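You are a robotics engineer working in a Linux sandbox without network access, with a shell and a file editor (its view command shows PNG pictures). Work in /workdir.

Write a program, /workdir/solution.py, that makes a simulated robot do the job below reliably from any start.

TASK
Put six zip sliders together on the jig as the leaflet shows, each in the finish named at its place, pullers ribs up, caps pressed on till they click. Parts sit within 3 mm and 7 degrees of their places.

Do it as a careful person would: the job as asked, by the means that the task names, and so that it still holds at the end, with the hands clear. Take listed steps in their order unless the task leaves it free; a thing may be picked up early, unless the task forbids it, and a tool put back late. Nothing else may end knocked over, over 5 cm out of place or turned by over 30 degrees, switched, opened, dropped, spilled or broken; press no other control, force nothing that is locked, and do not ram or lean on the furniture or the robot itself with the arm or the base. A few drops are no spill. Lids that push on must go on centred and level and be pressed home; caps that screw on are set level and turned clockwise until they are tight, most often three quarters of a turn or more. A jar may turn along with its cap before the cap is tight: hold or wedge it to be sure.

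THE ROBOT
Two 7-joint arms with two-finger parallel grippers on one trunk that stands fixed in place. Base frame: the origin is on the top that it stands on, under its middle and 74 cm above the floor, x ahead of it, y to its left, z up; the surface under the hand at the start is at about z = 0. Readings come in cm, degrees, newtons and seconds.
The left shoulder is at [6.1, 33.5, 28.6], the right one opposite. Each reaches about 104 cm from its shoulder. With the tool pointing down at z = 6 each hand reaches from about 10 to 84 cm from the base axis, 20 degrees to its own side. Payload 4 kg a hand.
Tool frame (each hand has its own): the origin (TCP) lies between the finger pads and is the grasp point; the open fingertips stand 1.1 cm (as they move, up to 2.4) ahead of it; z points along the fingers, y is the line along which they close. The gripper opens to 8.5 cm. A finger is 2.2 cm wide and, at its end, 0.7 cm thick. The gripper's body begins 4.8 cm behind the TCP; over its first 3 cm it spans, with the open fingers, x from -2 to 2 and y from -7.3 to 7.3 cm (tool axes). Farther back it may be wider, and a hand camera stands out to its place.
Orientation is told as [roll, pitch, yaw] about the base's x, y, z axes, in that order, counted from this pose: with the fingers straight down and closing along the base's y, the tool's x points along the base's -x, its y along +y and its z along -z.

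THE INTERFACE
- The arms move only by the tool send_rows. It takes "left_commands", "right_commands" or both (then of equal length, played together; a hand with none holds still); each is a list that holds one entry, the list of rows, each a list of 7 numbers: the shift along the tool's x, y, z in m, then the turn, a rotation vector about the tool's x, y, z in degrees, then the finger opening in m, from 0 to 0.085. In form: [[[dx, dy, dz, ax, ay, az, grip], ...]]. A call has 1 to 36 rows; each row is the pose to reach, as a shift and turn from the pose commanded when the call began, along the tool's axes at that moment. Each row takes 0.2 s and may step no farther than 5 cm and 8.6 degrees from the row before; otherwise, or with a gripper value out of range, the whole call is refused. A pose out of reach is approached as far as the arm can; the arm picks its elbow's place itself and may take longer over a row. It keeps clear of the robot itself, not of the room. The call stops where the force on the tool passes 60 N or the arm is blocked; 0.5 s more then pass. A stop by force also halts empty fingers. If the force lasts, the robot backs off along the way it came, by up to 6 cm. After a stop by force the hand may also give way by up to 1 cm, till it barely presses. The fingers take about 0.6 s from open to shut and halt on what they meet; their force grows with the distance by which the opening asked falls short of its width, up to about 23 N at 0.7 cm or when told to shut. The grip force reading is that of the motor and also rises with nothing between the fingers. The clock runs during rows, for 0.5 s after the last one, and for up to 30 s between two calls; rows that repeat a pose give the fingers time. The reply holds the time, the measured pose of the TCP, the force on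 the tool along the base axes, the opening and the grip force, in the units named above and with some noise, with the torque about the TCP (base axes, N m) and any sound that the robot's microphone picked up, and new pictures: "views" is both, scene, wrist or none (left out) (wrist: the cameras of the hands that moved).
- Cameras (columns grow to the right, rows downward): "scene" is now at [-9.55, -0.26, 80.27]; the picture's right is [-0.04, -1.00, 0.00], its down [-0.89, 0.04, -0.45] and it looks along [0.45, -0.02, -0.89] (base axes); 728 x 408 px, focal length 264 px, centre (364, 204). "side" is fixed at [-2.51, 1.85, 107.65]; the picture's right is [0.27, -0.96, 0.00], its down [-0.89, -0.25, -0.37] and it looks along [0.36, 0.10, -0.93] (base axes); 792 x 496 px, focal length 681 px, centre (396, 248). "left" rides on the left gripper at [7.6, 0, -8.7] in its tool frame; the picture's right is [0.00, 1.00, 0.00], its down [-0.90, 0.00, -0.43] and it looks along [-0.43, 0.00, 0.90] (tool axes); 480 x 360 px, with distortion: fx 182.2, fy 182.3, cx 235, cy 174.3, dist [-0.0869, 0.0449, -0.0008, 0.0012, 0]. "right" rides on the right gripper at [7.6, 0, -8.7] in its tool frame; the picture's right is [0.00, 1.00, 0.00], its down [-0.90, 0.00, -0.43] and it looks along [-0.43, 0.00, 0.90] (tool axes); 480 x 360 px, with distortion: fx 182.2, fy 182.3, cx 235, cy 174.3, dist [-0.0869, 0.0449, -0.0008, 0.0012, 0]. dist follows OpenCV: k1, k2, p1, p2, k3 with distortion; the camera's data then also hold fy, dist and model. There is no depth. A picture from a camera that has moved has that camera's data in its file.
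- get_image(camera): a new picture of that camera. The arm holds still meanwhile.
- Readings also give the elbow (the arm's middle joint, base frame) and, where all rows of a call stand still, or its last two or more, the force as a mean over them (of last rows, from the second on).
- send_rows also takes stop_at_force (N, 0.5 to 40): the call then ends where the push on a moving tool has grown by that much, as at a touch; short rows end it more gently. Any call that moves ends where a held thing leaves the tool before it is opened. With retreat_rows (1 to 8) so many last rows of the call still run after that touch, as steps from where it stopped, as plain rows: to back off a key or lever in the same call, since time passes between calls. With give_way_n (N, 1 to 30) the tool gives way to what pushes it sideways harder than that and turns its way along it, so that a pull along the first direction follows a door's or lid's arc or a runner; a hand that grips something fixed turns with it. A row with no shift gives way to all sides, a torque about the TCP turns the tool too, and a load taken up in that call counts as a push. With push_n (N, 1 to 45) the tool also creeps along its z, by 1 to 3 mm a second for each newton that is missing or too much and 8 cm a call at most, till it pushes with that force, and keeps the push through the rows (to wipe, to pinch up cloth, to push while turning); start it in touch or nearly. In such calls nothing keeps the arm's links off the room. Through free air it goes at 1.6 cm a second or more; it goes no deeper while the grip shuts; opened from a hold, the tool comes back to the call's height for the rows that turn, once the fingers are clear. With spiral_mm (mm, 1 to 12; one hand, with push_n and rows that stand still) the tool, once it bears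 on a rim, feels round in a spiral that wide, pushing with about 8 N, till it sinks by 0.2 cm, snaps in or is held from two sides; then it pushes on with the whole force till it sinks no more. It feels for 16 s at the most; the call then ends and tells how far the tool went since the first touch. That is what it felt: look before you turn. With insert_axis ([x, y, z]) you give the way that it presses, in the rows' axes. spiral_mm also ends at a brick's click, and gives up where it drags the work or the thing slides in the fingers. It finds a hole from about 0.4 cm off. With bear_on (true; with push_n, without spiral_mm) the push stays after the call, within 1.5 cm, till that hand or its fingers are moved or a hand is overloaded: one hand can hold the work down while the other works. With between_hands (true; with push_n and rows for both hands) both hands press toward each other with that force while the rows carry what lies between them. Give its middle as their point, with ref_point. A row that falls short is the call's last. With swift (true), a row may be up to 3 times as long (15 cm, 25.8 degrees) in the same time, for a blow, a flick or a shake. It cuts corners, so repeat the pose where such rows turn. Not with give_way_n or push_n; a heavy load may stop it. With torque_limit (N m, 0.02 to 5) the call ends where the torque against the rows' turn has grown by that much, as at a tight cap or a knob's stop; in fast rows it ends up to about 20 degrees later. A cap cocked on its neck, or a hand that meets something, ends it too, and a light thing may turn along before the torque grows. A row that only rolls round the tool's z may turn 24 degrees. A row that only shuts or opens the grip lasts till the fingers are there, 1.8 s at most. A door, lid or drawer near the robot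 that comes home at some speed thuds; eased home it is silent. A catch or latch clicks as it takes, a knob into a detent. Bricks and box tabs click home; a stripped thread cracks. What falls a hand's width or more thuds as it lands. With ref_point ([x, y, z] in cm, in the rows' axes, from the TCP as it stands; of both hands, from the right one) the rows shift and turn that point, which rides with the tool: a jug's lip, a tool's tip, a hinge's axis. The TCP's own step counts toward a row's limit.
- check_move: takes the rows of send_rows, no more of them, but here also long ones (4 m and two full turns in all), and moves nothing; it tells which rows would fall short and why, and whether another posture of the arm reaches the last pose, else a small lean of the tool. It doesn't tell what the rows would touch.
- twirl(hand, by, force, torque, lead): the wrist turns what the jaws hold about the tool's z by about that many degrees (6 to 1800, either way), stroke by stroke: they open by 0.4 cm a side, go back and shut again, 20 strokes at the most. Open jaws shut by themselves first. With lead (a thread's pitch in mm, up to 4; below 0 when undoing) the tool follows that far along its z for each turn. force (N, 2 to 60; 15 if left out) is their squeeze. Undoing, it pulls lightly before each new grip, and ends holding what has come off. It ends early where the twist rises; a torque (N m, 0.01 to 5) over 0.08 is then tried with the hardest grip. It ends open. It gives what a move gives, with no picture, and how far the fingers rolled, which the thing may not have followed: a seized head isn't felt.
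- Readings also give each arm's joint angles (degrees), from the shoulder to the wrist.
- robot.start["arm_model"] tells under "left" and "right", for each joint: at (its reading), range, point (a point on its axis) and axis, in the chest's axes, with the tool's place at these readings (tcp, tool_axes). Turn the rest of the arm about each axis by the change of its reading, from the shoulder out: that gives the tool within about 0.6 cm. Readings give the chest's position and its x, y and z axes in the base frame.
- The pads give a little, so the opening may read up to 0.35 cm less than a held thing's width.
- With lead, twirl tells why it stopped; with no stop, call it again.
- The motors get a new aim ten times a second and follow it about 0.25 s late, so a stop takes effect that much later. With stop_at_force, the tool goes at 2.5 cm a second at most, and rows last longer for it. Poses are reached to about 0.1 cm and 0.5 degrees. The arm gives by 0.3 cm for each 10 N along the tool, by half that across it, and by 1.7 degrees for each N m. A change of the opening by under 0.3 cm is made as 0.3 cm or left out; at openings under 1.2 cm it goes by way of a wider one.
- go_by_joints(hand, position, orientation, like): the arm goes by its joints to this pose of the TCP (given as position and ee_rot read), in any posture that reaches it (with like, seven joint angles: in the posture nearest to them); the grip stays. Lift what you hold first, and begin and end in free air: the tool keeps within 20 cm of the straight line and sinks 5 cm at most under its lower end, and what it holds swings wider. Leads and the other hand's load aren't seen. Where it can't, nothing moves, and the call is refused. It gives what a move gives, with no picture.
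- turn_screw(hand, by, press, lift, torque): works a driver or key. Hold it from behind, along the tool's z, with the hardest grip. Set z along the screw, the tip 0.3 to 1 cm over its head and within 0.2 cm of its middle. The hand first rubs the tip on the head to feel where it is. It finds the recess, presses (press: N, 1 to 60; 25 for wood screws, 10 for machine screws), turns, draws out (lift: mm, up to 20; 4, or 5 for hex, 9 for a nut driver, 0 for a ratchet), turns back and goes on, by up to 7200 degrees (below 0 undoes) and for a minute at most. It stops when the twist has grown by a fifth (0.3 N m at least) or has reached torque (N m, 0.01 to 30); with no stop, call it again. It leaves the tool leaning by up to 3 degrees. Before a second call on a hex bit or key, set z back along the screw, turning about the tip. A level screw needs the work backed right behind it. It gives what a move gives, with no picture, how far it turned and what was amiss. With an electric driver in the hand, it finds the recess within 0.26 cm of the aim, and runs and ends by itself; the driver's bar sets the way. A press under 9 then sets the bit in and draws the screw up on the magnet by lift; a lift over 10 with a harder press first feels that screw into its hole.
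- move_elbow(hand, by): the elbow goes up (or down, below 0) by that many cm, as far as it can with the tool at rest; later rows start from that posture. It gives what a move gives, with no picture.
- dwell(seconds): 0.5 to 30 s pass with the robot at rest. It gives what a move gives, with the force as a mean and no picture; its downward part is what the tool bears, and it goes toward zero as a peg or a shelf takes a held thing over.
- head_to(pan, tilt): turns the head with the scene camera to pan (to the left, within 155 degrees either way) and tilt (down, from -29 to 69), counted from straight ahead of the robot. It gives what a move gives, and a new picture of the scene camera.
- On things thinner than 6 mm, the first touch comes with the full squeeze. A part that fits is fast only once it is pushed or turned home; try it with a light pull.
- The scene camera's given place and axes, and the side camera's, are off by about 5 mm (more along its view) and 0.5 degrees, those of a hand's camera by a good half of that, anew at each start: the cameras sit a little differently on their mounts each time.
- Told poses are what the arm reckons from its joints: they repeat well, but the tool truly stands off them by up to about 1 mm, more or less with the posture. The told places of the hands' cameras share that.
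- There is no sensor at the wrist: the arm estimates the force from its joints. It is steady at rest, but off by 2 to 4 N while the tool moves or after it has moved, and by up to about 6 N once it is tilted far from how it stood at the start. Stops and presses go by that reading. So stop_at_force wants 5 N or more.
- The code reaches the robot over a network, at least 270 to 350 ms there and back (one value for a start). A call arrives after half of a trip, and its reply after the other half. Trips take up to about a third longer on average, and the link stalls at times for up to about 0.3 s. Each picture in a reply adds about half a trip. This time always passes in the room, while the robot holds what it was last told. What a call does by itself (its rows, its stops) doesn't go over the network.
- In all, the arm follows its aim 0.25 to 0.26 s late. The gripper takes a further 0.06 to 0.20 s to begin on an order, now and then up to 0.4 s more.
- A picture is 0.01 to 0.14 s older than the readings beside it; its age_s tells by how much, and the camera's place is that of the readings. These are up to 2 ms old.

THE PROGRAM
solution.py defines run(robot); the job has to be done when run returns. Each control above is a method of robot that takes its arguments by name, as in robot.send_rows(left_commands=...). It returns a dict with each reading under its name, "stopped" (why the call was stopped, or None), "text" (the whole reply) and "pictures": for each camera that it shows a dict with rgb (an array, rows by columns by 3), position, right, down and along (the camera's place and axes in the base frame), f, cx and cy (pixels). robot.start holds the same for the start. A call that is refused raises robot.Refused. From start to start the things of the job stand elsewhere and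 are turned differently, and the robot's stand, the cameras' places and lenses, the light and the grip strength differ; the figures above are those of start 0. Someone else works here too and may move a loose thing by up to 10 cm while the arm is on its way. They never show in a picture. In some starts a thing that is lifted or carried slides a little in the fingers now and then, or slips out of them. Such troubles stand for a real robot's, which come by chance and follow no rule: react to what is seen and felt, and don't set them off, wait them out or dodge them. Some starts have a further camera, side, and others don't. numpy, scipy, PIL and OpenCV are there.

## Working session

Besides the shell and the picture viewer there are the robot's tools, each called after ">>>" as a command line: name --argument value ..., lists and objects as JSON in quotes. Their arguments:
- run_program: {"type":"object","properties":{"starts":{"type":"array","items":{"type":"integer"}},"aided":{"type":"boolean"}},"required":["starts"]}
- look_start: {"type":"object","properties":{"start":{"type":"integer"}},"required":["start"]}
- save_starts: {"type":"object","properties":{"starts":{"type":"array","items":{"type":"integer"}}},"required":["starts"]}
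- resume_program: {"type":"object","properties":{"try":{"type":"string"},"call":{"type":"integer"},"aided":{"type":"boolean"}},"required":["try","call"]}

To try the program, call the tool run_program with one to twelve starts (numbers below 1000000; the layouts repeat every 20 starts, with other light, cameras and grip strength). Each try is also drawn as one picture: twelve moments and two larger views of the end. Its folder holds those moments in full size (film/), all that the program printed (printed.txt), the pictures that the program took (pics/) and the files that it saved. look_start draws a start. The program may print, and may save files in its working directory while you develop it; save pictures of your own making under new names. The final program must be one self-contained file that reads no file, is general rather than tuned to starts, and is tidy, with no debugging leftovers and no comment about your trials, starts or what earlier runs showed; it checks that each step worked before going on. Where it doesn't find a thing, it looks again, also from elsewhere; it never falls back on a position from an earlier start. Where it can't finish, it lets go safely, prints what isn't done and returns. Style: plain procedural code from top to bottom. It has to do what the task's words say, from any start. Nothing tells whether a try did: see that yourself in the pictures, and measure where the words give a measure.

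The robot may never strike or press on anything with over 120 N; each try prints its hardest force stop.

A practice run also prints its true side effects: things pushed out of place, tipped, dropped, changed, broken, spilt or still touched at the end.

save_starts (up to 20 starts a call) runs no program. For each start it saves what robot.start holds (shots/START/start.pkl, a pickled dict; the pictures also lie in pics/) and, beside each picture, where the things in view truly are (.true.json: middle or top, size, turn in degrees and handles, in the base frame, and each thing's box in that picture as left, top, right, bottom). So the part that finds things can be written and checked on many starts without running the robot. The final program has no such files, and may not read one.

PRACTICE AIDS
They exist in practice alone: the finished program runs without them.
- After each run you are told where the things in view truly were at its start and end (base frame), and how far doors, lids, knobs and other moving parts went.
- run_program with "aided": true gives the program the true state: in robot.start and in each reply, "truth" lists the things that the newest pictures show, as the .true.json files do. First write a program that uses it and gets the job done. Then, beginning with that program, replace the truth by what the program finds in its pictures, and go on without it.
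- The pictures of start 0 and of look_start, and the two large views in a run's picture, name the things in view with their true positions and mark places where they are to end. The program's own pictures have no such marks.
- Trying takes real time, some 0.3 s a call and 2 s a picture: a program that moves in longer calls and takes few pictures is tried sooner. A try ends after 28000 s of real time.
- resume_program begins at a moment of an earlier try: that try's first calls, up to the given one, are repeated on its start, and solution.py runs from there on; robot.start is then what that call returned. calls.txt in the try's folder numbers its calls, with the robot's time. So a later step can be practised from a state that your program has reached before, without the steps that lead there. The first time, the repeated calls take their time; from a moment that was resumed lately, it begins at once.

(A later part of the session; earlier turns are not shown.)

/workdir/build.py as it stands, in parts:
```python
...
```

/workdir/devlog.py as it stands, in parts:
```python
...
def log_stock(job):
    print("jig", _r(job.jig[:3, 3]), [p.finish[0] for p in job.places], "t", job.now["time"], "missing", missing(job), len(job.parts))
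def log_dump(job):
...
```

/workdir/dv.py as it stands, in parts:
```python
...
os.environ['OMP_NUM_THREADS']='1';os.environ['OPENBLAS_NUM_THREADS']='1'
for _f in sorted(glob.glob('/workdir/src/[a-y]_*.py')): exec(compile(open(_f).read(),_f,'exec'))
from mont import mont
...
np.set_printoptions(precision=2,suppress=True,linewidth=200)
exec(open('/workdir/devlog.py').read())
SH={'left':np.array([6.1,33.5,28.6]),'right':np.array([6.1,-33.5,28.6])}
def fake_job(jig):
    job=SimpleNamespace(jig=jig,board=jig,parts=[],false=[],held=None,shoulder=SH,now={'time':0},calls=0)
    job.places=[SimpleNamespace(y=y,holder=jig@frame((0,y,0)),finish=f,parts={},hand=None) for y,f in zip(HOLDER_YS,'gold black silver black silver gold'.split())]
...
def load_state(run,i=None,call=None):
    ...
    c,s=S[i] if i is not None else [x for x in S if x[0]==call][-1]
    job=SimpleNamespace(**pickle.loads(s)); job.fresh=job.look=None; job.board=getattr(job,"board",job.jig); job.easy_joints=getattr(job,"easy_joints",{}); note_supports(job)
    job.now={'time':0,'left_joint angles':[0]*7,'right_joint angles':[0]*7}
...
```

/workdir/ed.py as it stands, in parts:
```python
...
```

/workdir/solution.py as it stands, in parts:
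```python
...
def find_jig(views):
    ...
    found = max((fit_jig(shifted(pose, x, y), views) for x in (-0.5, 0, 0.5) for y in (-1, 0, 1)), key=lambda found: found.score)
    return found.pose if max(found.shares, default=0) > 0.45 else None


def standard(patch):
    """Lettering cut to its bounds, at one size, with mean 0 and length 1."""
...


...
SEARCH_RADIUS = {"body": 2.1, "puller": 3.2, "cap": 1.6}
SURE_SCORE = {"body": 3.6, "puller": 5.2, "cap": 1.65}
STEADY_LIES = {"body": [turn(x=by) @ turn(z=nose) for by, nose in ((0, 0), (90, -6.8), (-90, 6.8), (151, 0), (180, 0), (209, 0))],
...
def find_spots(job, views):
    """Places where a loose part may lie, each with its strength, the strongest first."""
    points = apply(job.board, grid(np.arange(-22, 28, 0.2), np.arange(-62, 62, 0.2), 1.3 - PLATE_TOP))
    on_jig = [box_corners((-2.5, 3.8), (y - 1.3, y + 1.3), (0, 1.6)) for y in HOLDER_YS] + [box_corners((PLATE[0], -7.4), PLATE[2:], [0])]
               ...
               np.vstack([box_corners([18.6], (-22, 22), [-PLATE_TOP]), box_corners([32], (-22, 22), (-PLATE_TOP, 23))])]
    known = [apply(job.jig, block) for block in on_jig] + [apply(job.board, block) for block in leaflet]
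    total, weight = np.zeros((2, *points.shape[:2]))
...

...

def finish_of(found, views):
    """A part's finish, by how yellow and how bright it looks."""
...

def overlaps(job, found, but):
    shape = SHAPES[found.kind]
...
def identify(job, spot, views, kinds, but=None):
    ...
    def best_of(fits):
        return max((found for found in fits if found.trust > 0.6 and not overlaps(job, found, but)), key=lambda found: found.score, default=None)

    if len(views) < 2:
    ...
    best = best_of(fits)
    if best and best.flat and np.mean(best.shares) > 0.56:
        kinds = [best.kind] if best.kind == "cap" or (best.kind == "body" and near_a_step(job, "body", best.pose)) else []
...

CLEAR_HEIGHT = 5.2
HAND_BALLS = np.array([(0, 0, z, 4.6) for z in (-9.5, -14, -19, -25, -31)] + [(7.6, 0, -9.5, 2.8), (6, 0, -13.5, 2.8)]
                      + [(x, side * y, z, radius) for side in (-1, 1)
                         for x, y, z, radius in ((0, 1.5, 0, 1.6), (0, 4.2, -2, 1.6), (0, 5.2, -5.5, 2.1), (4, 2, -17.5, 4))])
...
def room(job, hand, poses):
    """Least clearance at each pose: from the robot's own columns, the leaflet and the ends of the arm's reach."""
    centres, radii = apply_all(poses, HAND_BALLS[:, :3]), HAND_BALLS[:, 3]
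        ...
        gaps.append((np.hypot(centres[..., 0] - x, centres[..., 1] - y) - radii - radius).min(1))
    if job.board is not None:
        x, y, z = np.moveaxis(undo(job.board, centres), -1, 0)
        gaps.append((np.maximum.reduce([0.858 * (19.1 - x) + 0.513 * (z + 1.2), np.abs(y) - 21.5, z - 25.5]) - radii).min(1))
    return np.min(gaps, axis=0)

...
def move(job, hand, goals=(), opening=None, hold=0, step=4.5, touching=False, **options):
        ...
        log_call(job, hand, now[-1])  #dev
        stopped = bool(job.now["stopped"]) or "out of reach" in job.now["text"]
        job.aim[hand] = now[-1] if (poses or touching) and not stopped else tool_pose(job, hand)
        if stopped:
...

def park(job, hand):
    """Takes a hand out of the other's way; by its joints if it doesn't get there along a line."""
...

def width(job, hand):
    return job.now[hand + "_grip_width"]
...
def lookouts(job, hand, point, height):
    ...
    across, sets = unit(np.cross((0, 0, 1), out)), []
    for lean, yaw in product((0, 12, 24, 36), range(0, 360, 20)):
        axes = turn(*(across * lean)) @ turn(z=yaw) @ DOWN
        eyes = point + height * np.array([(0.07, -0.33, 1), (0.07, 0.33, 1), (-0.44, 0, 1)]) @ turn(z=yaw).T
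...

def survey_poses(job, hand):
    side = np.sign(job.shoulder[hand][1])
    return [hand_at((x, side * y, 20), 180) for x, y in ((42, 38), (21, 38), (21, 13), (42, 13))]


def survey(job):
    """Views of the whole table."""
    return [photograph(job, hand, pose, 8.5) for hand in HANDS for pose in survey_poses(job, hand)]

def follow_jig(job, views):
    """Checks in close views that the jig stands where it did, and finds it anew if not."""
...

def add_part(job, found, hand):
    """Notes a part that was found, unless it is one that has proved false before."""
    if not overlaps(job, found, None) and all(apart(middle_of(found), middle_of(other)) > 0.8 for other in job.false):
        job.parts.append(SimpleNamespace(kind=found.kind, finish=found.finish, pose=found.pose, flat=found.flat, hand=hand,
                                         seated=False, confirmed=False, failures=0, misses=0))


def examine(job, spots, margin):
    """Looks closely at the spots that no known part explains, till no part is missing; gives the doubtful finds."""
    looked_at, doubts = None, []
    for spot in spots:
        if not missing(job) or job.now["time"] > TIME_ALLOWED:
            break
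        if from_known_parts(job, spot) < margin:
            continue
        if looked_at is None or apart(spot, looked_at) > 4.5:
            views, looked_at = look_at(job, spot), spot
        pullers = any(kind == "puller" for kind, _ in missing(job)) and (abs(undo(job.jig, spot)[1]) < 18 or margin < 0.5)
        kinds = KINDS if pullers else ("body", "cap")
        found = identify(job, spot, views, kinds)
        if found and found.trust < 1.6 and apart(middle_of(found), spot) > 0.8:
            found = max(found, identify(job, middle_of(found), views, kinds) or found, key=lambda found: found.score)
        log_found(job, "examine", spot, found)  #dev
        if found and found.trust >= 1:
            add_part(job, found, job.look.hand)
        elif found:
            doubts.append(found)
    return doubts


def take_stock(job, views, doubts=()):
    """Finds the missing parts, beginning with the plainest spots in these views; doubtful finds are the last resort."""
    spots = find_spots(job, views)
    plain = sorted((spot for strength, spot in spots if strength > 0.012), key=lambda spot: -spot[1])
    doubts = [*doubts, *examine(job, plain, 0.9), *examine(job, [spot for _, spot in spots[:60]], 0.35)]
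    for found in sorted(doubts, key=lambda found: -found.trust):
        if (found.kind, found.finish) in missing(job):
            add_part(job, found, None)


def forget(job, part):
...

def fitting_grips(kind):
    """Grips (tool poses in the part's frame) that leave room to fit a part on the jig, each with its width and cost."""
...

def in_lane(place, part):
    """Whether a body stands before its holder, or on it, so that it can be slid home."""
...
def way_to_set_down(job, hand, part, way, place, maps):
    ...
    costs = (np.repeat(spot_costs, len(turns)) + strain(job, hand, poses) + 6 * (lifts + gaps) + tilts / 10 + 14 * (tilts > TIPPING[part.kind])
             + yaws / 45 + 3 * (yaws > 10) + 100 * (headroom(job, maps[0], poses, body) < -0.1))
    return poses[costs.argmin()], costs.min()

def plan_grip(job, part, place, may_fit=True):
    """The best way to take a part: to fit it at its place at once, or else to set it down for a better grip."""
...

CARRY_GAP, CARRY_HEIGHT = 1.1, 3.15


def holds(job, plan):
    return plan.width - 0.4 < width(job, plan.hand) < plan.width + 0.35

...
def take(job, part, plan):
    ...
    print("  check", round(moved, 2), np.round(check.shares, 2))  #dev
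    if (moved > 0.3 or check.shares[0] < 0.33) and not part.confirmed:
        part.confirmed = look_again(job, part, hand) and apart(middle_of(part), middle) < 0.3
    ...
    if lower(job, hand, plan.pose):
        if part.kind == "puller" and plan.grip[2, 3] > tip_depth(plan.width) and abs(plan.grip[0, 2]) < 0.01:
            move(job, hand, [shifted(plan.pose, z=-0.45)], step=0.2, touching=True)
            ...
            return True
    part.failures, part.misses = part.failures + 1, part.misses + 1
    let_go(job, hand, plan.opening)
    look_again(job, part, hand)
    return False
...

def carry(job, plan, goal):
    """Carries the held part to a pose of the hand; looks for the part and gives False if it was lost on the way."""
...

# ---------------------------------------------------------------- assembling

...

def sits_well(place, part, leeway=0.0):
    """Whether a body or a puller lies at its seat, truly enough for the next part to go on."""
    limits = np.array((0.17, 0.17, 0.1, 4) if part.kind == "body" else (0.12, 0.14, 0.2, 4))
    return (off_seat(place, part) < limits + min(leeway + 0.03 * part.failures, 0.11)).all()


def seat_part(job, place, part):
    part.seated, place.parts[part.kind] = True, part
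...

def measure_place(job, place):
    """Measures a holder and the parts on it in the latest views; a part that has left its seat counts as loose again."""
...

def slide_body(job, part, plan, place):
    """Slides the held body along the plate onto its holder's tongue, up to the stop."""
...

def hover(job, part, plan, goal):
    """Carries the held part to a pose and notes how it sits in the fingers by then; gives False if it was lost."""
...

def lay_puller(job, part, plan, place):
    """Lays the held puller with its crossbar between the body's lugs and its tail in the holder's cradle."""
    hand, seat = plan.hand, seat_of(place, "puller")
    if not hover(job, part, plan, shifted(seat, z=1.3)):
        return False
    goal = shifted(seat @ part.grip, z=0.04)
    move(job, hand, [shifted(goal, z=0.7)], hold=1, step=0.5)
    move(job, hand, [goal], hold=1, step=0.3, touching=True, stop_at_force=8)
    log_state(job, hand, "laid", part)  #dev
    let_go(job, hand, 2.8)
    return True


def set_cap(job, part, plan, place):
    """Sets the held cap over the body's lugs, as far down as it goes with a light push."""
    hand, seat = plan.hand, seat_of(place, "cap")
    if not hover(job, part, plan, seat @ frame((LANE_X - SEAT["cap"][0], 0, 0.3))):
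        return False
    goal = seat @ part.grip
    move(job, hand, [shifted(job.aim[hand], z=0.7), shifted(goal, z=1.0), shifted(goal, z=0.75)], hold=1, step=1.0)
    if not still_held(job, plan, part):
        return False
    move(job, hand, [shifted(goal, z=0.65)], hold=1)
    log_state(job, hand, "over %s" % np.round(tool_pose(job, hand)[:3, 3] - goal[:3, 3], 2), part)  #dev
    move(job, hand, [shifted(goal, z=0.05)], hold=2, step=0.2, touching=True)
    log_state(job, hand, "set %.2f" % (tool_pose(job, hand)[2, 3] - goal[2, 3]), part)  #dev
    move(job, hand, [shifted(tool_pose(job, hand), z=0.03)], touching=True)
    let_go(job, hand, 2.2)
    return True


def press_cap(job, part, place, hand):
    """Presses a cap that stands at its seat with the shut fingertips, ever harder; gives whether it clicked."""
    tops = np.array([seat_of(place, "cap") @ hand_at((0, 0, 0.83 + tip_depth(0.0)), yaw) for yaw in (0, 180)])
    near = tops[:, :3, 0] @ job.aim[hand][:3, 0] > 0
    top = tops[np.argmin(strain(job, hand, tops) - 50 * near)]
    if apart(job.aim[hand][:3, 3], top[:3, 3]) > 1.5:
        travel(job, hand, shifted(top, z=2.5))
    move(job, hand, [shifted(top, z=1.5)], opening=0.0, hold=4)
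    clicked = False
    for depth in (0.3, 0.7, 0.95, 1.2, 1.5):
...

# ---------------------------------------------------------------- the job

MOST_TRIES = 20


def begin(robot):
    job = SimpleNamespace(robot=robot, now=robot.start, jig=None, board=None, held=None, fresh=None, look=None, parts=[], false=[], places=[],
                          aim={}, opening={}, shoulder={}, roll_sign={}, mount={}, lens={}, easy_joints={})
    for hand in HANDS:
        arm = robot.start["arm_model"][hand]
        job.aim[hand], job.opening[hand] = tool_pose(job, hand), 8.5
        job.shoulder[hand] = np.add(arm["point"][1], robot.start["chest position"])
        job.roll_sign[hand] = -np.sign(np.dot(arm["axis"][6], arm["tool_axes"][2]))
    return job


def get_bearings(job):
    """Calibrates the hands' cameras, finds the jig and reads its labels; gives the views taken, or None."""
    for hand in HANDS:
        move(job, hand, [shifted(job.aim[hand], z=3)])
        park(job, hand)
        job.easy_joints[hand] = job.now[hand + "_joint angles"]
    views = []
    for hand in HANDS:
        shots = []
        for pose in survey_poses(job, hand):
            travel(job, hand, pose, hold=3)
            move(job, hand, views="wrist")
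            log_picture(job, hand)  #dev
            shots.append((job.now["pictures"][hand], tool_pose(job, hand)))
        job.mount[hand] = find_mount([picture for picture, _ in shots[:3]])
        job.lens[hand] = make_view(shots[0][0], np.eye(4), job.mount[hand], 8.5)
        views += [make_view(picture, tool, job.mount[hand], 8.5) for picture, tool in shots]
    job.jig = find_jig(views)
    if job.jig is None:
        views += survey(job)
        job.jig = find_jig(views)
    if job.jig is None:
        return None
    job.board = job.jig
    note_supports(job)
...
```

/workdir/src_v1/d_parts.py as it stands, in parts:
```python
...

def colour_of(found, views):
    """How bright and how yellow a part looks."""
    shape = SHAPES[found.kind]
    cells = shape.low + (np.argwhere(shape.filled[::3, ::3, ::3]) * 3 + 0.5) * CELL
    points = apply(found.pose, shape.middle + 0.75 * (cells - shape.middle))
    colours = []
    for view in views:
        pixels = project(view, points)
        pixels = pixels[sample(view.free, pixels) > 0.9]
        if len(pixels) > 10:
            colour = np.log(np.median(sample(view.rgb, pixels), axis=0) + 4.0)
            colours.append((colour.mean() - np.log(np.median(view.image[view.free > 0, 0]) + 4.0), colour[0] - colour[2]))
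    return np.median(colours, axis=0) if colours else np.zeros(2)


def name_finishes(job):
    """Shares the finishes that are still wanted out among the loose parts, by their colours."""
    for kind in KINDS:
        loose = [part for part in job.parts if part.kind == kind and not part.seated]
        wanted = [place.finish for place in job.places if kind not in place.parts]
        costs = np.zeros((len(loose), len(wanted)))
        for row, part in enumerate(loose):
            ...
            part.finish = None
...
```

```bash
cd /workdir && python - <<'E'
from ed import *
# ---- finding
sub(C,'''def standard(patch):''','''def find_leaflet(jig, views):
    """The leaflet's pose: it stands behind the board, but not always in the middle."""
    fits = [fit(LEAFLET, jig @ frame((0, y, 0)), views, (0.5, 0.5, 0.001, 0.001, 0.001, 0.1), nothing, (3, 1.5)) for y in np.arange(-14, 14, 0.5)]
    return max(fits, key=lambda found: found.score).pose


def standard(patch):''')
sub(C,"max(found.shares, default=0) > 0.45","max(found.shares, default=0) > 0.5")
sub(D,'SURE_SCORE = {"body": 3.6, "puller": 5.2, "cap": 1.65}','SURE_SCORE = {"body": 3.6, "puller": 4.2, "cap": 1.8}')
sub(D,"np.arange(-22, 28, 0.2), np.arange(-62, 62, 0.2)","np.arange(-24, 26, 0.2), np.arange(-52, 52, 0.2)")
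sub(D,"[apply(job.board, block) for block in leaflet]","[apply(job.leaflet, block) for block in leaflet]")
swap(D,"def finish_of(found","def overlaps(",'''def colour_of(found, views):
    """How yellow a part looks, and how bright beside the rest of the picture."""
    shape = SHAPES[found.kind]
    cells = shape.low + (np.argwhere(shape.filled[::3, ::3, ::3]) * 3 + 0.5) * CELL
    points = apply(found.pose, shape.middle + 0.75 * (cells - shape.middle))
    looks = []
    for view in views:
        pixels = project(view, points)
        pixels = pixels[sample(view.free, pixels) > 0.9]
        if len(pixels) > 10:
            colours = np.log(sample(view.rgb, pixels) + 4.0)
            looks.append((np.median(colours[:, 0] - colours[:, 2]),
                          np.percentile(colours.mean(1), 30) - np.log(np.median(view.grey[view.free > 0]) + 4.0)))
    return np.mean(looks, axis=0) if looks else (0, 0)


def rated(found, views):
    """Notes a fit's finish, and how sure it is that a part is there: from 1 on there is little doubt."""
    yellow, bright = colour_of(found, views)
    found.colour = yellow, bright  #dev
    found.finish = "gold" if yellow > 0.62 else "silver" if bright > -0.42 else "black"
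    off_colour = np.clip(min(abs(yellow) - 0.18, 0.9 - yellow), 0, 0.5)
    edges = min(found.score / SURE_SCORE[found.kind] / (0.85 if found.finish == "black" else 1), (np.mean(found.shares) - 0.22) / 0.17)
    found.trust = edges * (1 - 1.5 * off_colour)
    return found


''')
sub(D,'''        return max((found for found in fits if found.trust > 0.6 and not overlaps(job, found, but)), key=lambda found: found.score, default=None)
''','''        fits = [found for found in fits if found.trust > 0.6 and not overlaps(job, found, but)]
        return max(fits, key=lambda found: (found.trust >= 1, found.score), default=None)
''')
sub(D,"np.mean(best.shares) > 0.56","np.mean(best.shares) > 0.58")

# ---- moving
sub(E,"CLEAR_HEIGHT = 5.2\n","CLEAR_HEIGHT = 5.2\nPLAIN_POSTURE = [-19, 17, 0, 105, 0, 58, 0]\n")
sub(E,'''    """Least clearance at each pose: from the robot's own columns, the leaflet and the ends of the arm's reach."""''',
'''    """Least clearance at each pose: from the robot's columns, the leaflet, the ends of the arm's reach,
    and the postures with the upper arm upright, in which the shoulder's joints wind up."""''')
sub(E,'''    if job.board is not None:
        x, y, z = np.moveaxis(undo(job.board, centres), -1, 0)
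        gaps.append((np.maximum.reduce([0.858 * (19.1 - x) + 0.513 * (z + 1.2), np.abs(y) - 21.5, z - 25.5]) - radii).min(1))
''','''    if job.leaflet is not None:
        x, y, z = np.moveaxis(undo(job.leaflet, centres), -1, 0)
        gaps.append((np.maximum.reduce([0.858 * (19.1 - x) + 0.513 * (z + 1.2), np.abs(y) - 22, z - 26]) - radii).min(1))
        gaps.append((26 - x).min(1))
''')
sub(E,'''        stopped = bool(job.now["stopped"]) or "out of reach" in job.now["text"]
''','''        job.clicks += "snap" in job.now["text"]
        short = np.abs(tool_pose(job, hand) - now[-1])
        stopped = bool(job.now["stopped"]) or ("out of reach" in job.now["text"] and (short[:3, 3].max() > 0.4 or short[:3, :3].max() > 0.05))
''')
swap(E,"def park(job, hand):","def width(job",'''def wound_up(job, hand):
    joints = job.now[hand + "_joint angles"]
    return joints[1] < 0 or abs(joints[2]) > 55


def park(job, hand):
    """Takes a hand out of the other's way, and its arm to a plain posture."""
    side = np.sign(job.shoulder[hand][1])
    place, yaw = (42, side * 45, 22), wrap(180 + side * 20)

    def away():
        return np.linalg.norm(job.aim[hand][:3, 3] - place) > 3

    for _ in range(2):
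        if away():
            move(job, hand, route(job, hand, hand_at(place, yaw)))
    if away():
        move(job, hand, [shifted(job.aim[hand], z=8)])
    if away() or wound_up(job, hand):
        print("  by joints", hand, job.now[hand + "_joint angles"])  #dev
        with suppress(job.robot.Refused):
            job.now = job.robot.go_by_joints(hand=hand, position=list(map(float, place)), orientation=[0, 0, float(yaw)], like=PLAIN_POSTURE)
            log_call(job, hand, hand_at(place, yaw))  #dev
            job.aim[hand] = tool_pose(job, hand)


def travel(job, hand, goal, opening=None, **options):
    """Takes a hand to a pose in free air, with the other one out of its way."""
    park(job, HANDS[hand == "left"])
    clear = raised(job, hand, job.aim[hand])
    if clear[2, 3] > job.aim[hand][2, 3] + 1.0 and (opening not in (None, job.opening[hand]) or wound_up(job, hand)):
        move(job, hand, [clear])
    if wound_up(job, hand):
        print("  elbow", hand, job.now[hand + "_joint angles"])  #dev
        with suppress(job.robot.Refused):
            job.now = job.robot.move_elbow(hand=hand, by=25)
            log_call(job, hand, job.aim[hand])  #dev
        print("  elbow now", job.now[hand + "_joint angles"])  #dev
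    if wound_up(job, hand) and job.held is None:
        park(job, hand)
    return move(job, hand, route(job, hand, goal), opening, **options)


''')
sub(E,'''    for lean, yaw in product((0, 12, 24, 36), range(0, 360, 20)):
''','''    for lean, yaw in product((0, 12, 24, 36), range(0, 360, 20)):
''')
swap(E,"def survey_poses(","def survey(job)",'''def survey_poses(job, hand):
    side = np.sign(job.shoulder[hand][1])
    stations = ((39, 41, 21, 0), (31, 39, 11, 80), (29, 15, 14, 50), (18, 9, 11, 30), (42, 21, 19, -10))
    return [hand_at((x, side * y, z), 180 + side * yaw) for x, y, z, yaw in stations]


''')
swap(E,"def follow_jig(",None,'''def follow_jig(job, views, point):
    """Checks in close views of a point on the jig that it stands where it did, and finds it anew if not."""
    found = fit_jig(job.jig, views)
    print("  jig share", np.round(found.shares, 2)) if np.mean(found.shares) < 0.55 else None  #dev
    pose = found.pose if np.mean(found.shares) > 0.42 else find_jig(survey(job))
    if pose is not None and (apart(apply(pose, undo(job.jig, point)), point) > 0.4 or angle_between(pose[:3, 0], job.jig[:3, 0]) > 2):
        note_jig(job, pose)


def look_at(job, point, hand=None, height=14.5):
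    """Three views of a point, by the given hand or else the one that does it best; fewer if there is no room for them."""
    point = np.array([point[0], point[1], job.rest[cells_of(job, np.array(point))] + 0.8])
    x, y, _ = undo(job.jig, point)
    hand = hand or HANDS[int(y < -15.5 * (x > 7))]
    choices = [(*lookouts(job, side, point, above), side, above) for side in HANDS for above in {height, 14.5}]
    poses, _, hand, _ = min(choices, key=lambda choice: choice[1] + 4 * (choice[2] != hand) + 6 * (choice[3] != height))
    poses = [pose for pose in poses if room(job, hand, pose[None])[0] > 0.2]
    job.look = SimpleNamespace(hand=hand, views=[photograph(job, hand, pose, 8.5) for pose in poses])
    if poses and -8 < x < 5 and abs(y) < 18:
        follow_jig(job, job.look.views, point)
    return job.look.views
''')

# ---- stock
swap(F,"def add_part(",None,'''def add_part(job, found, hand):
    """Notes a part that was found, unless it is a doubtful one that has proved false before."""
    if not overlaps(job, found, None) and (found.trust > 1.15 or all(apart(middle_of(found), spot) > 0.8 for spot in job.false)):
        job.parts.append(SimpleNamespace(kind=found.kind, finish=found.finish, pose=found.pose, flat=found.flat, trust=found.trust,
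                                         hand=hand, seated=False, confirmed=False, regrip=False, failures=0, misses=0))


def examine(job, spots, margin, looks):
    """Looks closely at spots that lie a margin off the known parts, till no part is missing; gives the doubtful finds."""
    def open_question(spot):
        return missing(job) and from_known_parts(job, spot) >= margin and job.now["time"] < TIME_ALLOWED

    doubts = []
    for _ in range(looks):
        spots = list(filter(open_question, spots))
        if not spots:
            break
        views = look_at(job, spots[0])
        for spot in filter(open_question, [spot for spot in spots if apart(spot, spots[0]) < 4.5]):
            kinds = [kind for kind in KINDS if any(kind == other for other, _ in missing(job))
                     and (kind != "puller" or margin < 0.5 or abs(undo(job.jig, spot)[1]) < 18)]
            found = identify(job, spot, views, kinds)
            if found and found.trust < 1.6 and apart(middle_of(found), spot) > 0.8:
                found = max(found, identify(job, middle_of(found), views, kinds) or found, key=lambda found: found.score)
            log_found(job, "examine", spot, found)  #dev
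            job.examined.append(spot)
            if found and found.trust >= 1:
                add_part(job, found, job.look.hand)
            elif found:
                doubts.append(found)
        spots = [spot for spot in spots if apart(spot, spots[0]) >= 4.5]
    return doubts


def take_stock(job, views, doubts=()):
    """Looks for the missing parts: at the plainest spots in these views, then at faint ones and on the jig, where they
    don't stand out. Each round prefers spots that weren't examined yet, and takes more doubtful finds as its last resort."""
    spots = find_spots(job, views)
    plain = sorted((spot for strength, spot in spots if strength > 0.012), key=lambda spot: -spot[1])
    doubts = [*doubts, *examine(job, plain, 0.9, 30)]
    if job.rounds:
        spots += [(0.006, spot) for spot in apply(job.jig, box_corners((-8, -2.5, 0.3, 3.1), np.arange(-16.8, 16.9, 2.8), [0]))]
    spots.sort(key=lambda spot: -spot[0] * 0.3 ** sum(apart(spot[1], other) < 1 for other in job.examined))
    doubts += examine(job, [spot for _, spot in spots], 0.35, 12 if job.rounds else 6)
    for found in sorted(doubts, key=lambda found: -found.trust):
        if (found.kind, found.finish) in missing(job) and found.trust > 0.85 - 0.1 * job.rounds:
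            add_part(job, found, None)
    job.rounds += 1


def lose(job, part, spot):
    """Gives up a part's known pose and looks for it: around a spot, then everywhere."""
    job.parts = [other for other in job.parts if other is not part]
    print("lost", part.finish, part.kind, np.round(spot, 1).tolist())  #dev
    if not missing(job):
        return
    spots = [(strength * (1.2 - apart(near, spot) / 13), near) for strength, near in find_spots(job, look_at(job, spot, height=22))]
    doubts = examine(job, [near for strength, near in sorted(spots, key=lambda pair: -pair[0]) if strength > 0.005], 0.45, 3)
    doubts += examine(job, [spot + (x, y, 0) for x, y in [(0, 0), *2.6 * COMPASS]], 0.0, 1)
    if missing(job):
        take_stock(job, survey(job), doubts)


def update(job, part, found):
    part.finish, part.pose, part.flat, part.trust = found.finish, found.pose, found.flat, found.trust
    part.hand, job.fresh = job.look.hand, part


def look_again(job, part, hand=None, views=None):
    """Measures afresh how a loose part lies; gives False if it isn't there any more."""
    views = views or look_at(job, middle_of(part), hand)
    found = identify(job, middle_of(part), views, [part.kind], part)
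    log_found(job, "again", middle_of(part), found)  #dev
    if not found or (found.finish != part.finish and found.trust < 1.3):
        lose(job, part, middle_of(part))
        return False
    update(job, part, found)
    return True
''')

# ---- planning
swap(G,"def fitting_grips(","def in_lane(",'''def grip_of(grip, held_width, cost, least=None, fits=False):
    """A tool pose in a part's frame, with the width that it spans and the least that the fingers may shut to."""
    return SimpleNamespace(grip=grip, width=held_width, cost=cost, least=least or held_width - 0.4, fits=fits)


def fitting_grips(kind):
    """Grips that leave room to fit a part on the jig."""
    if kind == "body":
        return [grip_of(hand_at((1.5, 0, 2.58), yaw), 1.72, 0.0, fits=True) for yaw in (180, 0)]
    if kind == "cap":
        return [grip_of(hand_at((0, 0, 2.61), yaw), 0.88, 0.0, fits=True) for yaw in (180, 0)]
    return [grip_of(hand_at((0, 0, 0.12 + tip_depth(1.7)), yaw), 1.7, 12.0, fits=True) for yaw in (180, 0)] + [
        grip_of(on_pad_corner(np.array([x, 0, -depth]), yaw, pitch, 1.7), 1.7, cost + 0.85 - x, fits=True)
        for yaw, pitch in ((180, -15), (0, 15)) for x in (0.85, 0.3) for depth, cost in ((0.35, 0.0), (0.2, 2.0), (0.0, 4.0))]


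def carrying_grips(part):
    """Grips across a part's flat faces, at any pitch."""
    grips = []
    for (axis, held_width, face), sign in product(FACES[part.kind], (1, -1)):
        closing, up = sign * np.eye(3)[axis], part.pose[2, :3]
        if abs(closing @ up) > 0.7:
            continue
        down = unit(closing * (closing @ up) - up)
        for pitch in range(-40, 41, 10):
            ahead = turn(*(closing * pitch)) @ down
            axes = np.column_stack([np.cross(closing, ahead), closing, ahead])
            for shift, depth in product(np.arange(-1.2, 1.3, 0.3), np.arange(-0.1, 0.8, 0.15)):
                grip = frame(face.mean(0) + axes @ (shift, 0, depth - tip_depth(held_width)), axes)
                covered = [(np.abs(x) < 1.05) & (z < tip_depth(held_width) - 0.05)
                           for x, _, z in (undo(grip, face).T, undo(grip, BODY_BULGE).T)]
                if covered[0].mean() > 0.45 and not (part.kind == "body" and axis == 1 and covered[1].any()):
                    grips.append(grip_of(grip, held_width, 7 * (1 - covered[0].mean()) + 0.4 * abs(shift) + 0.5 * (axis == 0)))
    return grips


def loose_grips(part):
    """Grips from any side on whatever of a part stands out; it turns in the fingers as they shut."""
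    shape, grips = SHAPES[part.kind], []
    for yaw, (pitch, roll) in product(range(0, 360, 15), ((0, 0), (20, 0), (-20, 0), (35, 0), (0, 17), (0, -17))):
        axes = part.pose[:3, :3].T @ hand_at((0, 0, 0), yaw, pitch)[:3, :3] @ turn(x=roll)
        x, y, z = ((shape.points - shape.middle) @ axes).T
        askew = min(angle_between(np.abs(axes[:, 1]), axis) for axis in np.eye(3))
        for shift, depth in product(np.linspace(-0.7, 0.7, 5) * x.max(), (0.25, 0.45, 0.7, 1.1)):
            beside = np.abs(x - shift) < 1.1
            tip = z[beside].min() + depth
            between = beside & (z < tip)
            span = math.ceil(np.ptp(y[between]) / 0.25) * 0.25
            if between.mean() > 0.15 and 0.8 < span < 3.9:
                middle = (shift, (y[between].min() + y[between].max()) / 2, tip - tip_depth(span))
                grips.append(grip_of(frame(shape.middle + axes @ middle, axes), span, 6 + askew / 8 + abs(shift) + 2 / depth, 0.7))
    return grips


def ways_to_take(job, part, grips, maps):
    """Those of the grips that the fingers have room for, each with a pose, an opening and a cost."""
    ways = []
    for held_width in {grip.width for grip in grips}:
        group = [grip for grip in grips if grip.width == held_width]
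        aligned = part.pose @ np.array([grip.grip for grip in group])
        openings = held_width + np.array([1.6, 1.1, 0.65])
        for skew in (0,) if part.flat or group[0].least == 0.7 else (0, 12, -12, 24, -24):
            poses = aligned @ frame((0, 0, 2.0), turn(x=skew)) @ frame((0, 0, -2.0))
            failures = sum((np.abs(poses - failed) < (0.3, 0.3, 0.3, 1.2)).all((1, 2)) for failed in job.failed_grips)
            costs = []
            for opening, cost in zip(openings, (0.0, 0.7, 2.5)):
                points = finger_points(opening, held_width)
                tight, wide = (np.minimum(headroom(job, height, poses, points), headroom(job, height, poses, points - (0, 0, 1.0)))
                               for height in maps)
                costs.append(cost + 100 * (tight < 0.08) + 3.0 * (wide < 0.05) + 6 * failures + abs(skew) / 5)
            for grip, pose, options in zip(group, poses, np.transpose(costs)):
                if options.min() < 100:
                    ways.append(SimpleNamespace(**{**vars(grip), "pose": pose, "opening": openings[options.argmin()], "cost": grip.cost + options.min()}))
    return ways


''')
sub(G,'''             + yaws / 45 + 3 * (yaws > 10) + 100''','''             + 10 * np.abs(lying[:, 2, 0]) * (tilts > TIPPING[part.kind]) + yaws / 45 + 3 * (yaws > 10) + 100''')
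swap(G,"def plan_grip(",None,'''def best_way(job, part, place, ways, maps):
    """The cheapest of these ways to take a part, with the hand for it and any stop at which to set the part down."""
    best = None
    for hand in HANDS if ways else ():
        poses = np.array([way.pose for way in ways])
        costs = np.maximum(strain(job, hand, poses), strain(job, hand, poses @ frame((0, 0, -3.5))))
        costs += [way.cost + 1.0 * (hand != part.hand) for way in ways]
        for index in np.argsort(costs + [6 * (not way.fits) for way in ways])[:150]:
            way, cost = ways[index], costs[index]
            if cost > (100 if best is None else best.cost - 6 * (not way.fits)):
                continue
            stop, onward = None, 100
            if way.fits:
                onward = strain(job, hand, (seat_of(place, part.kind) @ way.grip)[None])[0]
            if onward >= 100:
                stop, onward = way_to_set_down(job, hand, part, way, place, maps)
                onward += 6
            if cost + onward < (100 if best is None else best.cost):
                best = SimpleNamespace(**{**vars(way), "hand": hand, "stop": stop, "cost": cost + onward})
    return best


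def plan_grip(job, part, place, may_fit=True):
    """The best way to take a part: to fit it at its place at once, or else to set it down for a better grip."""
    maps = obstacles(job, part)
    ways = ways_to_take(job, part, fitting_grips(part.kind) + carrying_grips(part), maps)
    if part.kind == "body":
        on_tongue = undo(place.holder, part.pose[:3, 3])[0] > -4.1
        may_fit &= in_lane(place, part) and (on_tongue or not part.regrip)
    else:
        may_fit &= (part.flat or part.kind == "puller") and not part.regrip
    for way in ways:
        way.fits &= may_fit
    plan = best_way(job, part, place, ways, maps)
    if plan is None or plan.cost > 35 or part.misses > 1:
        plan = best_way(job, part, place, ways + ways_to_take(job, part, loose_grips(part), maps), maps)
    return plan
''')
E
python - <<'E'
import sys; sys.path.insert(0,'/workdir')
from ed import *
# ---- work
sub(H,"CARRY_GAP, CARRY_HEIGHT = 1.1, 3.15\n","CARRY_GAP, CARRY_HEIGHT = 1.1, 3.15\nPECKS = ((0, 0), (0.2, 0), (-0.2, 0), (0, 0.15), (0, -0.15), (0.42, 0), (-0.42, 0))\n")
sub(H,"return plan.width - 0.4 < width(job, plan.hand)","return plan.least < width(job, plan.hand)")
sub(H,"check.shares[0] < 0.33","check.shares[0] < 0.37")
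sub(H,'''        if part.kind == "puller" and plan.grip[2, 3] > tip_depth(plan.width) and abs(plan.grip[0, 2]) < 0.01:''',
'''        if part.kind == "puller" and plan.grip[2, 3] > tip_depth(plan.width) and plan.grip[2, 2] < -0.999:''')
sub(H,'''    part.failures, part.misses = part.failures + 1, part.misses + 1
''','''    part.failures, part.misses = part.failures + 1, part.misses + 1
    job.failed_grips.append(plan.pose)
''')
swap(H,"def carry(job","# ---------------------------------------------------------------- assembling",'''def still_held(job, plan, way=()):
    """Whether the hand still holds its part; if not, the part is looked for, a little way back along the hand's path."""
    part, at = job.held, tool_pose(job, plan.hand)
    if holds(job, plan):
        return True
    if len(way):
        at = way[max(np.argmin([np.linalg.norm(pose - at) for pose in way]) - 2, 0)]
    let_go(job, plan.hand, plan.opening)
    lose(job, part, apply(at, undo(part.grip, SHAPES[part.kind].middle)))
    return False


def put_down(job, plan, pose):
    """Lowers the held part the last stretch to a pose of the hand, lets go and looks at how it lies."""
    part = job.held
    move(job, plan.hand, [pose], hold=1, step=0.5, stop_at_force=8)
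    log_state(job, plan.hand, "put down", part)  #dev
    let_go(job, plan.hand, plan.width + 1.0)
    part.regrip = False
    look_again(job, part, plan.hand)


def carry(job, plan, goal):
    """Carries the held part to a pose of the hand; gives False if it was lost on the way, or had to be put back."""
    hand, way = plan.hand, []
    arrived = move(job, hand, [shifted(job.aim[hand], z=0.8)], step=0.4, touching=True, stop_at_force=14)
    if arrived and holds(job, plan):
        way = skim(job, plan, goal) + [goal]
        arrived = move(job, hand, way, hold=1)
        if not arrived and holds(job, plan):
            travel(job, hand, shifted(plan.pose, z=0.9))
    if not still_held(job, plan, way):
        return False
    if not arrived:
        job.held.failures += 1
        job.failed_grips.append(plan.pose)
        put_down(job, plan, plan.pose)
    return arrived


''')
swap(H,"def sits_well(","def seat_part(",'''def sits_well(place, part, leeway=0.0):
    """Whether a body or a puller lies at its seat, truly enough for the next part to go on."""
    limits = np.array((0.17, 0.17, 0.1, 4) if part.kind == "body" else (0.15, 0.14, 0.28, 4.2))
    return (off_seat(place, part) < limits + min(leeway + 0.03 * part.failures, 0.11)).all()


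''')
swap(H,"def measure_place(","def slide_body(",'''def unseat_part(job, place, kind):
    part = place.parts.pop(kind)
    part.seated, part.failures = False, part.failures + 1
    note_supports(job)


def measure_place(job, place):
    """Measures a holder and the parts on it in the latest views; a part that has left its seat counts as loose again."""
    views, offset = job.look.views, float(np.clip(place.y, HOLDER_YS[-2], HOLDER_YS[1]))
    found = fit(HOLDERS, job.jig @ frame((0, offset, 0)), views, (0.3, 0.3, 0.001, 0.001, 0.001, 0.001), cover(job, place.holder[:3, 3]))
    place.holder, place.hand = found.pose @ frame((0, place.y - offset, 0)), job.look.hand
    print("  holder", np.round(undo(job.jig, place.holder[:3, 3]) - (0, place.y, 0), 2), np.round(found.shares, 2))  #dev
    well = True
    for kind, part in list(place.parts.items()):
        if well:
            found = fit_at_seat(job, place, kind, views, part)
            part.pose = found.pose
            well = np.mean(found.shares) > 0.3 and sits_well(place, part, 0.05)
        if not well:
            unseat_part(job, place, kind)
    return well


''')
swap(H,"def hover(job",None,'''def lay_puller(job, part, plan, place):
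    """Lays the held puller with its crossbar between the body's lugs and its tail in the holder's cradle."""
    hand, seat, shape = plan.hand, seat_of(place, "puller"), SHAPES["puller"]
    if not carry(job, plan, shifted(seat, z=1.3) @ part.grip):
        return False
    view = photograph(job, hand)
    if not still_held(job, plan):
        return False
    pose = held_pose(job, hand)
    fits = [fit(shape, pose @ frame((x, 0, 0)), [view], (0.3, 0.02, 0.03, 0.001, 4, 0.3), nothing) for x in (0, 0.35, -0.35)]
    found = max(fits, key=lambda found: found.score)
    log_hand(job, hand, part, pose, found)  #dev
    slid = undo(pose, apply(found.pose, shape.middle))[0]
    if found.shares[0] > 0.5 and abs(slid) > 0.18:
        part.grip = frame((-slid, 0, 0)) @ part.grip
    goal = shifted(seat @ part.grip, z=0.04)
    move(job, hand, [shifted(goal, z=0.7)], hold=1, step=0.5)
    move(job, hand, [goal], hold=1, step=0.3, touching=True, stop_at_force=8)
    log_state(job, hand, "laid", part)  #dev
    let_go(job, hand, 2.8)
    return True


def set_cap(job, part, plan, place):
    """Sets the held cap over the body's lugs, feeling about till it sinks over them; else stands it before the holder."""
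    hand, seat = plan.hand, seat_of(place, "cap")
    before = seat @ frame((LANE_X - SEAT["cap"][0], 0, 0)) @ part.grip
    if not carry(job, plan, shifted(before, z=0.3)):
        return False
    move(job, hand, [shifted(before, z=1.0), shifted(seat @ part.grip, z=1.0)], step=1.0)
    for x, y in PECKS:
        goal = seat @ frame((x, y, 0)) @ part.grip
        move(job, hand, [shifted(goal, z=0.75)], hold=1)
        if not still_held(job, plan):
            return False
        move(job, hand, [shifted(goal, z=0.7)], hold=1)
        move(job, hand, [shifted(goal, z=0.05)], hold=2, step=0.2, touching=True)
        log_state(job, hand, "set %s %.2f" % ((x, y), tool_pose(job, hand)[2, 3] - goal[2, 3]), part)  #dev
        if tool_pose(job, hand)[2, 3] - goal[2, 3] < 0.475:
            move(job, hand, [shifted(tool_pose(job, hand), z=0.03)], touching=True)
            let_go(job, hand, 2.2)
            return True
        move(job, hand, [shifted(goal, z=1.0)], touching=True)
    cap_failed(job, part, place)
    move(job, hand, [shifted(before, z=1.0), shifted(before, z=-0.2)], step=1.0)
    if still_held(job, plan):
        put_down(job, plan, shifted(before, z=0.04 - SEAT["cap"][2]))
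    return False


def cap_failed(job, part, place):
    """Has the place measured anew; after every second failure its puller, which may be in the way, is laid anew too."""
    part.failures, place.hand, place.cap_failures = part.failures + 1, None, place.cap_failures + 1
    if place.cap_failures % 2 == 0:
        place.parts["puller"].regrip = True
        unseat_part(job, place, "puller")


def press_cap(job, part, place, hand, clicks):
    """Presses a cap that stands at its seat with the shut fingertips, ever harder, till one more click is heard."""
    tops = np.array([seat_of(place, "cap") @ hand_at((0, 0, 0.83 + tip_depth(0.0)), yaw) for yaw in (0, 180)])
    near = tops[:, :3, 0] @ job.aim[hand][:3, 0] > 0
    top = tops[np.argmin(strain(job, hand, tops) - 50 * near)]
    if apart(job.aim[hand][:3, 3], top[:3, 3]) > 1.5:
        travel(job, hand, shifted(top, z=2.5))
    move(job, hand, [shifted(top, z=1.5)], opening=0.0, hold=4)
    for depth in (0.3, 0.7, 0.95, 1.2, 1.5):
        moved = move(job, hand, [shifted(top, z=-depth)], hold=2, step=0.3, touching=True)
        height = tool_pose(job, hand)[2, 3] - top[2, 3]
        log_state(job, hand, "press %.2f: %.2f" % (depth, height), None)  #dev
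        if job.clicks > clicks or not moved or not -0.2 < height < 0.47:
            break
    move(job, hand, [shifted(top, z=2.5)], step=1.0)
    if abs(height) < 0.2 and (job.clicks > clicks or (depth == 1.5 and height < 0.06)):
        part.pose = seat_of(place, "cap")
        seat_part(job, place, part)
        return
    views = look_at(job, place.holder[:3, 3] + (-1, 0, 0), hand)
    found = identify(job, middle_of(part), views, ["cap"], part)
    log_found(job, "unpressed", middle_of(part), found)  #dev
    felt = height > -0.1
    if found or felt:
        update(job, part, found or fit_at_seat(job, place, "cap", views, part))
    part.regrip, part.confirmed = True, felt
    cap_failed(job, part, place)
    if not (found or felt):
        lose(job, part, middle_of(part))


def fit_on(job, part, plan, place):
    """Takes a part, fits it at its place and checks the outcome."""
    hand, clicks = plan.hand, job.clicks
    if part.kind != "body" and place.hand != hand:
        look_at(job, seat_of(place, "body")[:3, 3], hand)
    if (part.kind == "body" or place.hand != hand) and not measure_place(job, place):
        return
    if not take(job, part, plan) or not {"body": slide_body, "puller": lay_puller, "cap": set_cap}[part.kind](job, part, plan, place):
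        return
    if part.kind == "cap":
        press_cap(job, part, place, hand, clicks)
        return
    views = look_at(job, place.holder[:3, 3] + (-1, 0, 0), hand)
    found = fit_at_seat(job, place, part.kind, views, part)
    part.pose, part.flat, part.hand = found.pose, found.flat, hand
    if np.mean(found.shares) > 0.36 and measure_place(job, place) and sits_well(place, part):
        seat_part(job, place, part)
        return
    part.failures, place.hand = part.failures + 1, None
    part.regrip = part.failures % 2 == 0
    look_again(job, part, hand, views)


def on_the_plate(job, part):
    x, y, _ = undo(job.jig, middle_of(part))
    return PLATE[0] < x < PLATE[1] + 1 and abs(y) < PLATE[3]


def in_the_way(place, kind, part):
    """Whether a loose part lies where the hand and its load pass to fit a part of this kind."""
    x, y, _ = undo(place.holder, apply(part.pose, SHAPES[part.kind].points)).T
    return ((x > (-7.8 if kind == "body" else -3.4)) & (x < 4) & (np.abs(y) < (1.2 if kind == "cap" else 2.2))).any()


def work_on(job, place, kind):
    """Does the next thing that it takes to get a part of the right finish onto its place."""
    loose = [part for part in job.parts if not part.seated]
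    plans = [(plan_grip(job, part, place), part) for part in loose if part.kind == kind and part.finish == place.finish]
    if not plans:
        take_stock(job, survey(job))
        place.tries[kind] += 5
        return
    plan, part = min(plans, key=lambda pair: (pair[0].cost if pair[0] else 200) + 4 * pair[1].failures - 30 * on_the_plate(job, pair[1])
                     + apart(middle_of(pair[1]), place.holder[:3, 3]) / 8)
    blockers = [other for other in loose if other is not part and other.misses < 5 and in_the_way(place, kind, other)]
    if blockers:
        part, farthest = blockers[0], max(job.places, key=lambda other: abs(other.y - place.y))
        plan = plan_grip(job, part, farthest, may_fit=False)
    log_plan(job, part, plan, place)  #dev
    may_stay = not blockers and not part.regrip and job.fresh is part
    if may_stay and kind != "cap" and sits_well(place, part):
        seat_part(job, place, part)
    elif may_stay and kind == "cap" and (off_seat(place, part) < (0.2, 0.2, 0.7, 20)).all():
        press_cap(job, part, place, part.hand, job.clicks)
    elif part.misses > 2 and part.trust < 1.15 and not part.confirmed:
        job.false.append(middle_of(part))
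        lose(job, part, middle_of(part))
    elif plan is None:
        part.failures, part.misses = part.failures + 1, part.misses + 1
        look_again(job, part)
    elif plan.stop is not None:
        if take(job, part, plan) and carry(job, plan, shifted(plan.stop, z=0.9)):
            put_down(job, plan, plan.stop)
    elif kind == "body" and (job.fresh is not part or part.hand != plan.hand):
        look_again(job, part, plan.hand)
    else:
        fit_on(job, part, plan, place)
''')
open(Z,'w').write('''

# ---------------------------------------------------------------- the job

MOST_TRIES = 28


def begin(robot):
    job = SimpleNamespace(robot=robot, now=robot.start, jig=None, board=None, leaflet=None, held=None, fresh=None, look=None,
                          parts=[], places=[], false=[], examined=[], failed_grips=[], rounds=0, clicks=0,
                          aim={}, opening={}, shoulder={}, roll_sign={}, mount={}, lens={})
    for hand in HANDS:
        arm = robot.start["arm_model"][hand]
        job.aim[hand], job.opening[hand] = tool_pose(job, hand), 8.5
        job.shoulder[hand] = np.add(arm["point"][1], robot.start["chest position"])
        job.roll_sign[hand] = -np.sign(np.dot(arm["axis"][6], arm["tool_axes"][2]))
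    return job


def get_bearings(job):
    """Calibrates the hands' cameras, finds the jig and reads its labels; gives the views taken, or None."""
    for hand in HANDS:
        move(job, hand, [shifted(job.aim[hand], z=3)])
        park(job, hand)
    views = []
    for hand in HANDS:
        shots = []
        for pose in survey_poses(job, hand):
            travel(job, hand, pose, hold=3)
            move(job, hand, views="wrist")
            log_picture(job, hand)  #dev
            shots.append((job.now["pictures"][hand], tool_pose(job, hand)))
        job.mount[hand] = find_mount([picture for picture, _ in shots[:4]])
        job.lens[hand] = make_view(shots[0][0], np.eye(4), job.mount[hand], 8.5)
        views += [make_view(picture, tool, job.mount[hand], 8.5) for picture, tool in shots]
    job.jig = find_jig(views)
    if job.jig is None:
        views += survey(job)
        job.jig = find_jig(views)
    if job.jig is None:
        return None
    job.board, job.leaflet = job.jig, find_leaflet(job.jig, views)
    note_supports(job)
    for ys in (HOLDER_YS[:3], HOLDER_YS[3:]):
        hand = HANDS[int(apply(job.jig, (0, ys[1], 0))[1] > 0)]
        close = [photograph(job, hand, job.jig @ hand_at((-9, ys[1] + y, 8), 180)) for y in (2.5, -2.5)]
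        job.places += [SimpleNamespace(y=y, holder=job.jig @ frame((0, y, 0)), finish=read_label(job.jig, close, y), parts={},
                                       tries=dict.fromkeys(KINDS, 0), cap_failures=0, hand=None) for y in ys]
    return views


def assemble(job):
    views = get_bearings(job)
    if views is None:
        return
    take_stock(job, views)
    log_stock(job)  #dev
    first, others = job.places[0], job.places[1:]
    steps = [(first, kind) for kind in KINDS] + [(place, kind) for kind in KINDS for place in others]
    while True:
        todo = [(place, kind) for place, kind in steps if len(place.parts) == KINDS.index(kind) and place.tries[kind] < MOST_TRIES]
        if not todo or job.now["time"] > TIME_ALLOWED:
            return
        place, kind = todo[0]
        place.tries[kind] += 1
        work_on(job, place, kind)


def withdraw(job):
    """Puts down whatever is still held, and takes both hands clear."""
    for hand in HANDS:
        if job.held is not None and job.opening[hand] == 0 and width(job, hand) > 0.2:
            move(job, hand, [shifted(job.aim[hand], z=-held_pose(job, hand)[2, 3])], step=0.5, stop_at_force=6)
            let_go(job, hand, width(job, hand) + 1.0)
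    for hand in HANDS:
        park(job, hand)


def run(robot):
    job = begin(robot)
    try:
        assemble(job)
    except robot.Refused as refusal:
        print("Stopped, as a call was refused:", refusal)
    finally:  #dev
        log_dump(job)  #dev
    withdraw(job)
    if not job.places:
        print("Not done: the jig wasn't found.")
    for number, place in enumerate(job.places, 1):
        for kind in KINDS:
            if kind not in place.parts:
                print(f"Not done: the {place.finish} {kind} at place {number} from the left.")
''')
sub('/workdir/dv.py',"job=SimpleNamespace(jig=jig,board=jig,parts=[],","job=SimpleNamespace(jig=jig,board=jig,leaflet=jig,failed_grips=[],examined=[],rounds=0,clicks=0,parts=[],")
sub('/workdir/dv.py','job.easy_joints=getattr(job,"easy_joints",{});','job.leaflet=getattr(job,"leaflet",job.board); job.failed_grips=getattr(job,"failed_grips",[]);')
sub('/workdir/devlog.py','''print("jig", _r(job.jig[:3, 3]),''','''print("jig", _r(job.jig[:3, 3]), "leaflet", _r(undo(job.jig, job.leaflet[:3, 3]), 1),''')
E
cd /workdir && python build.py && python -m pyflakes solution.py 2>/dev/null | head
```

```text
1695 lines
```

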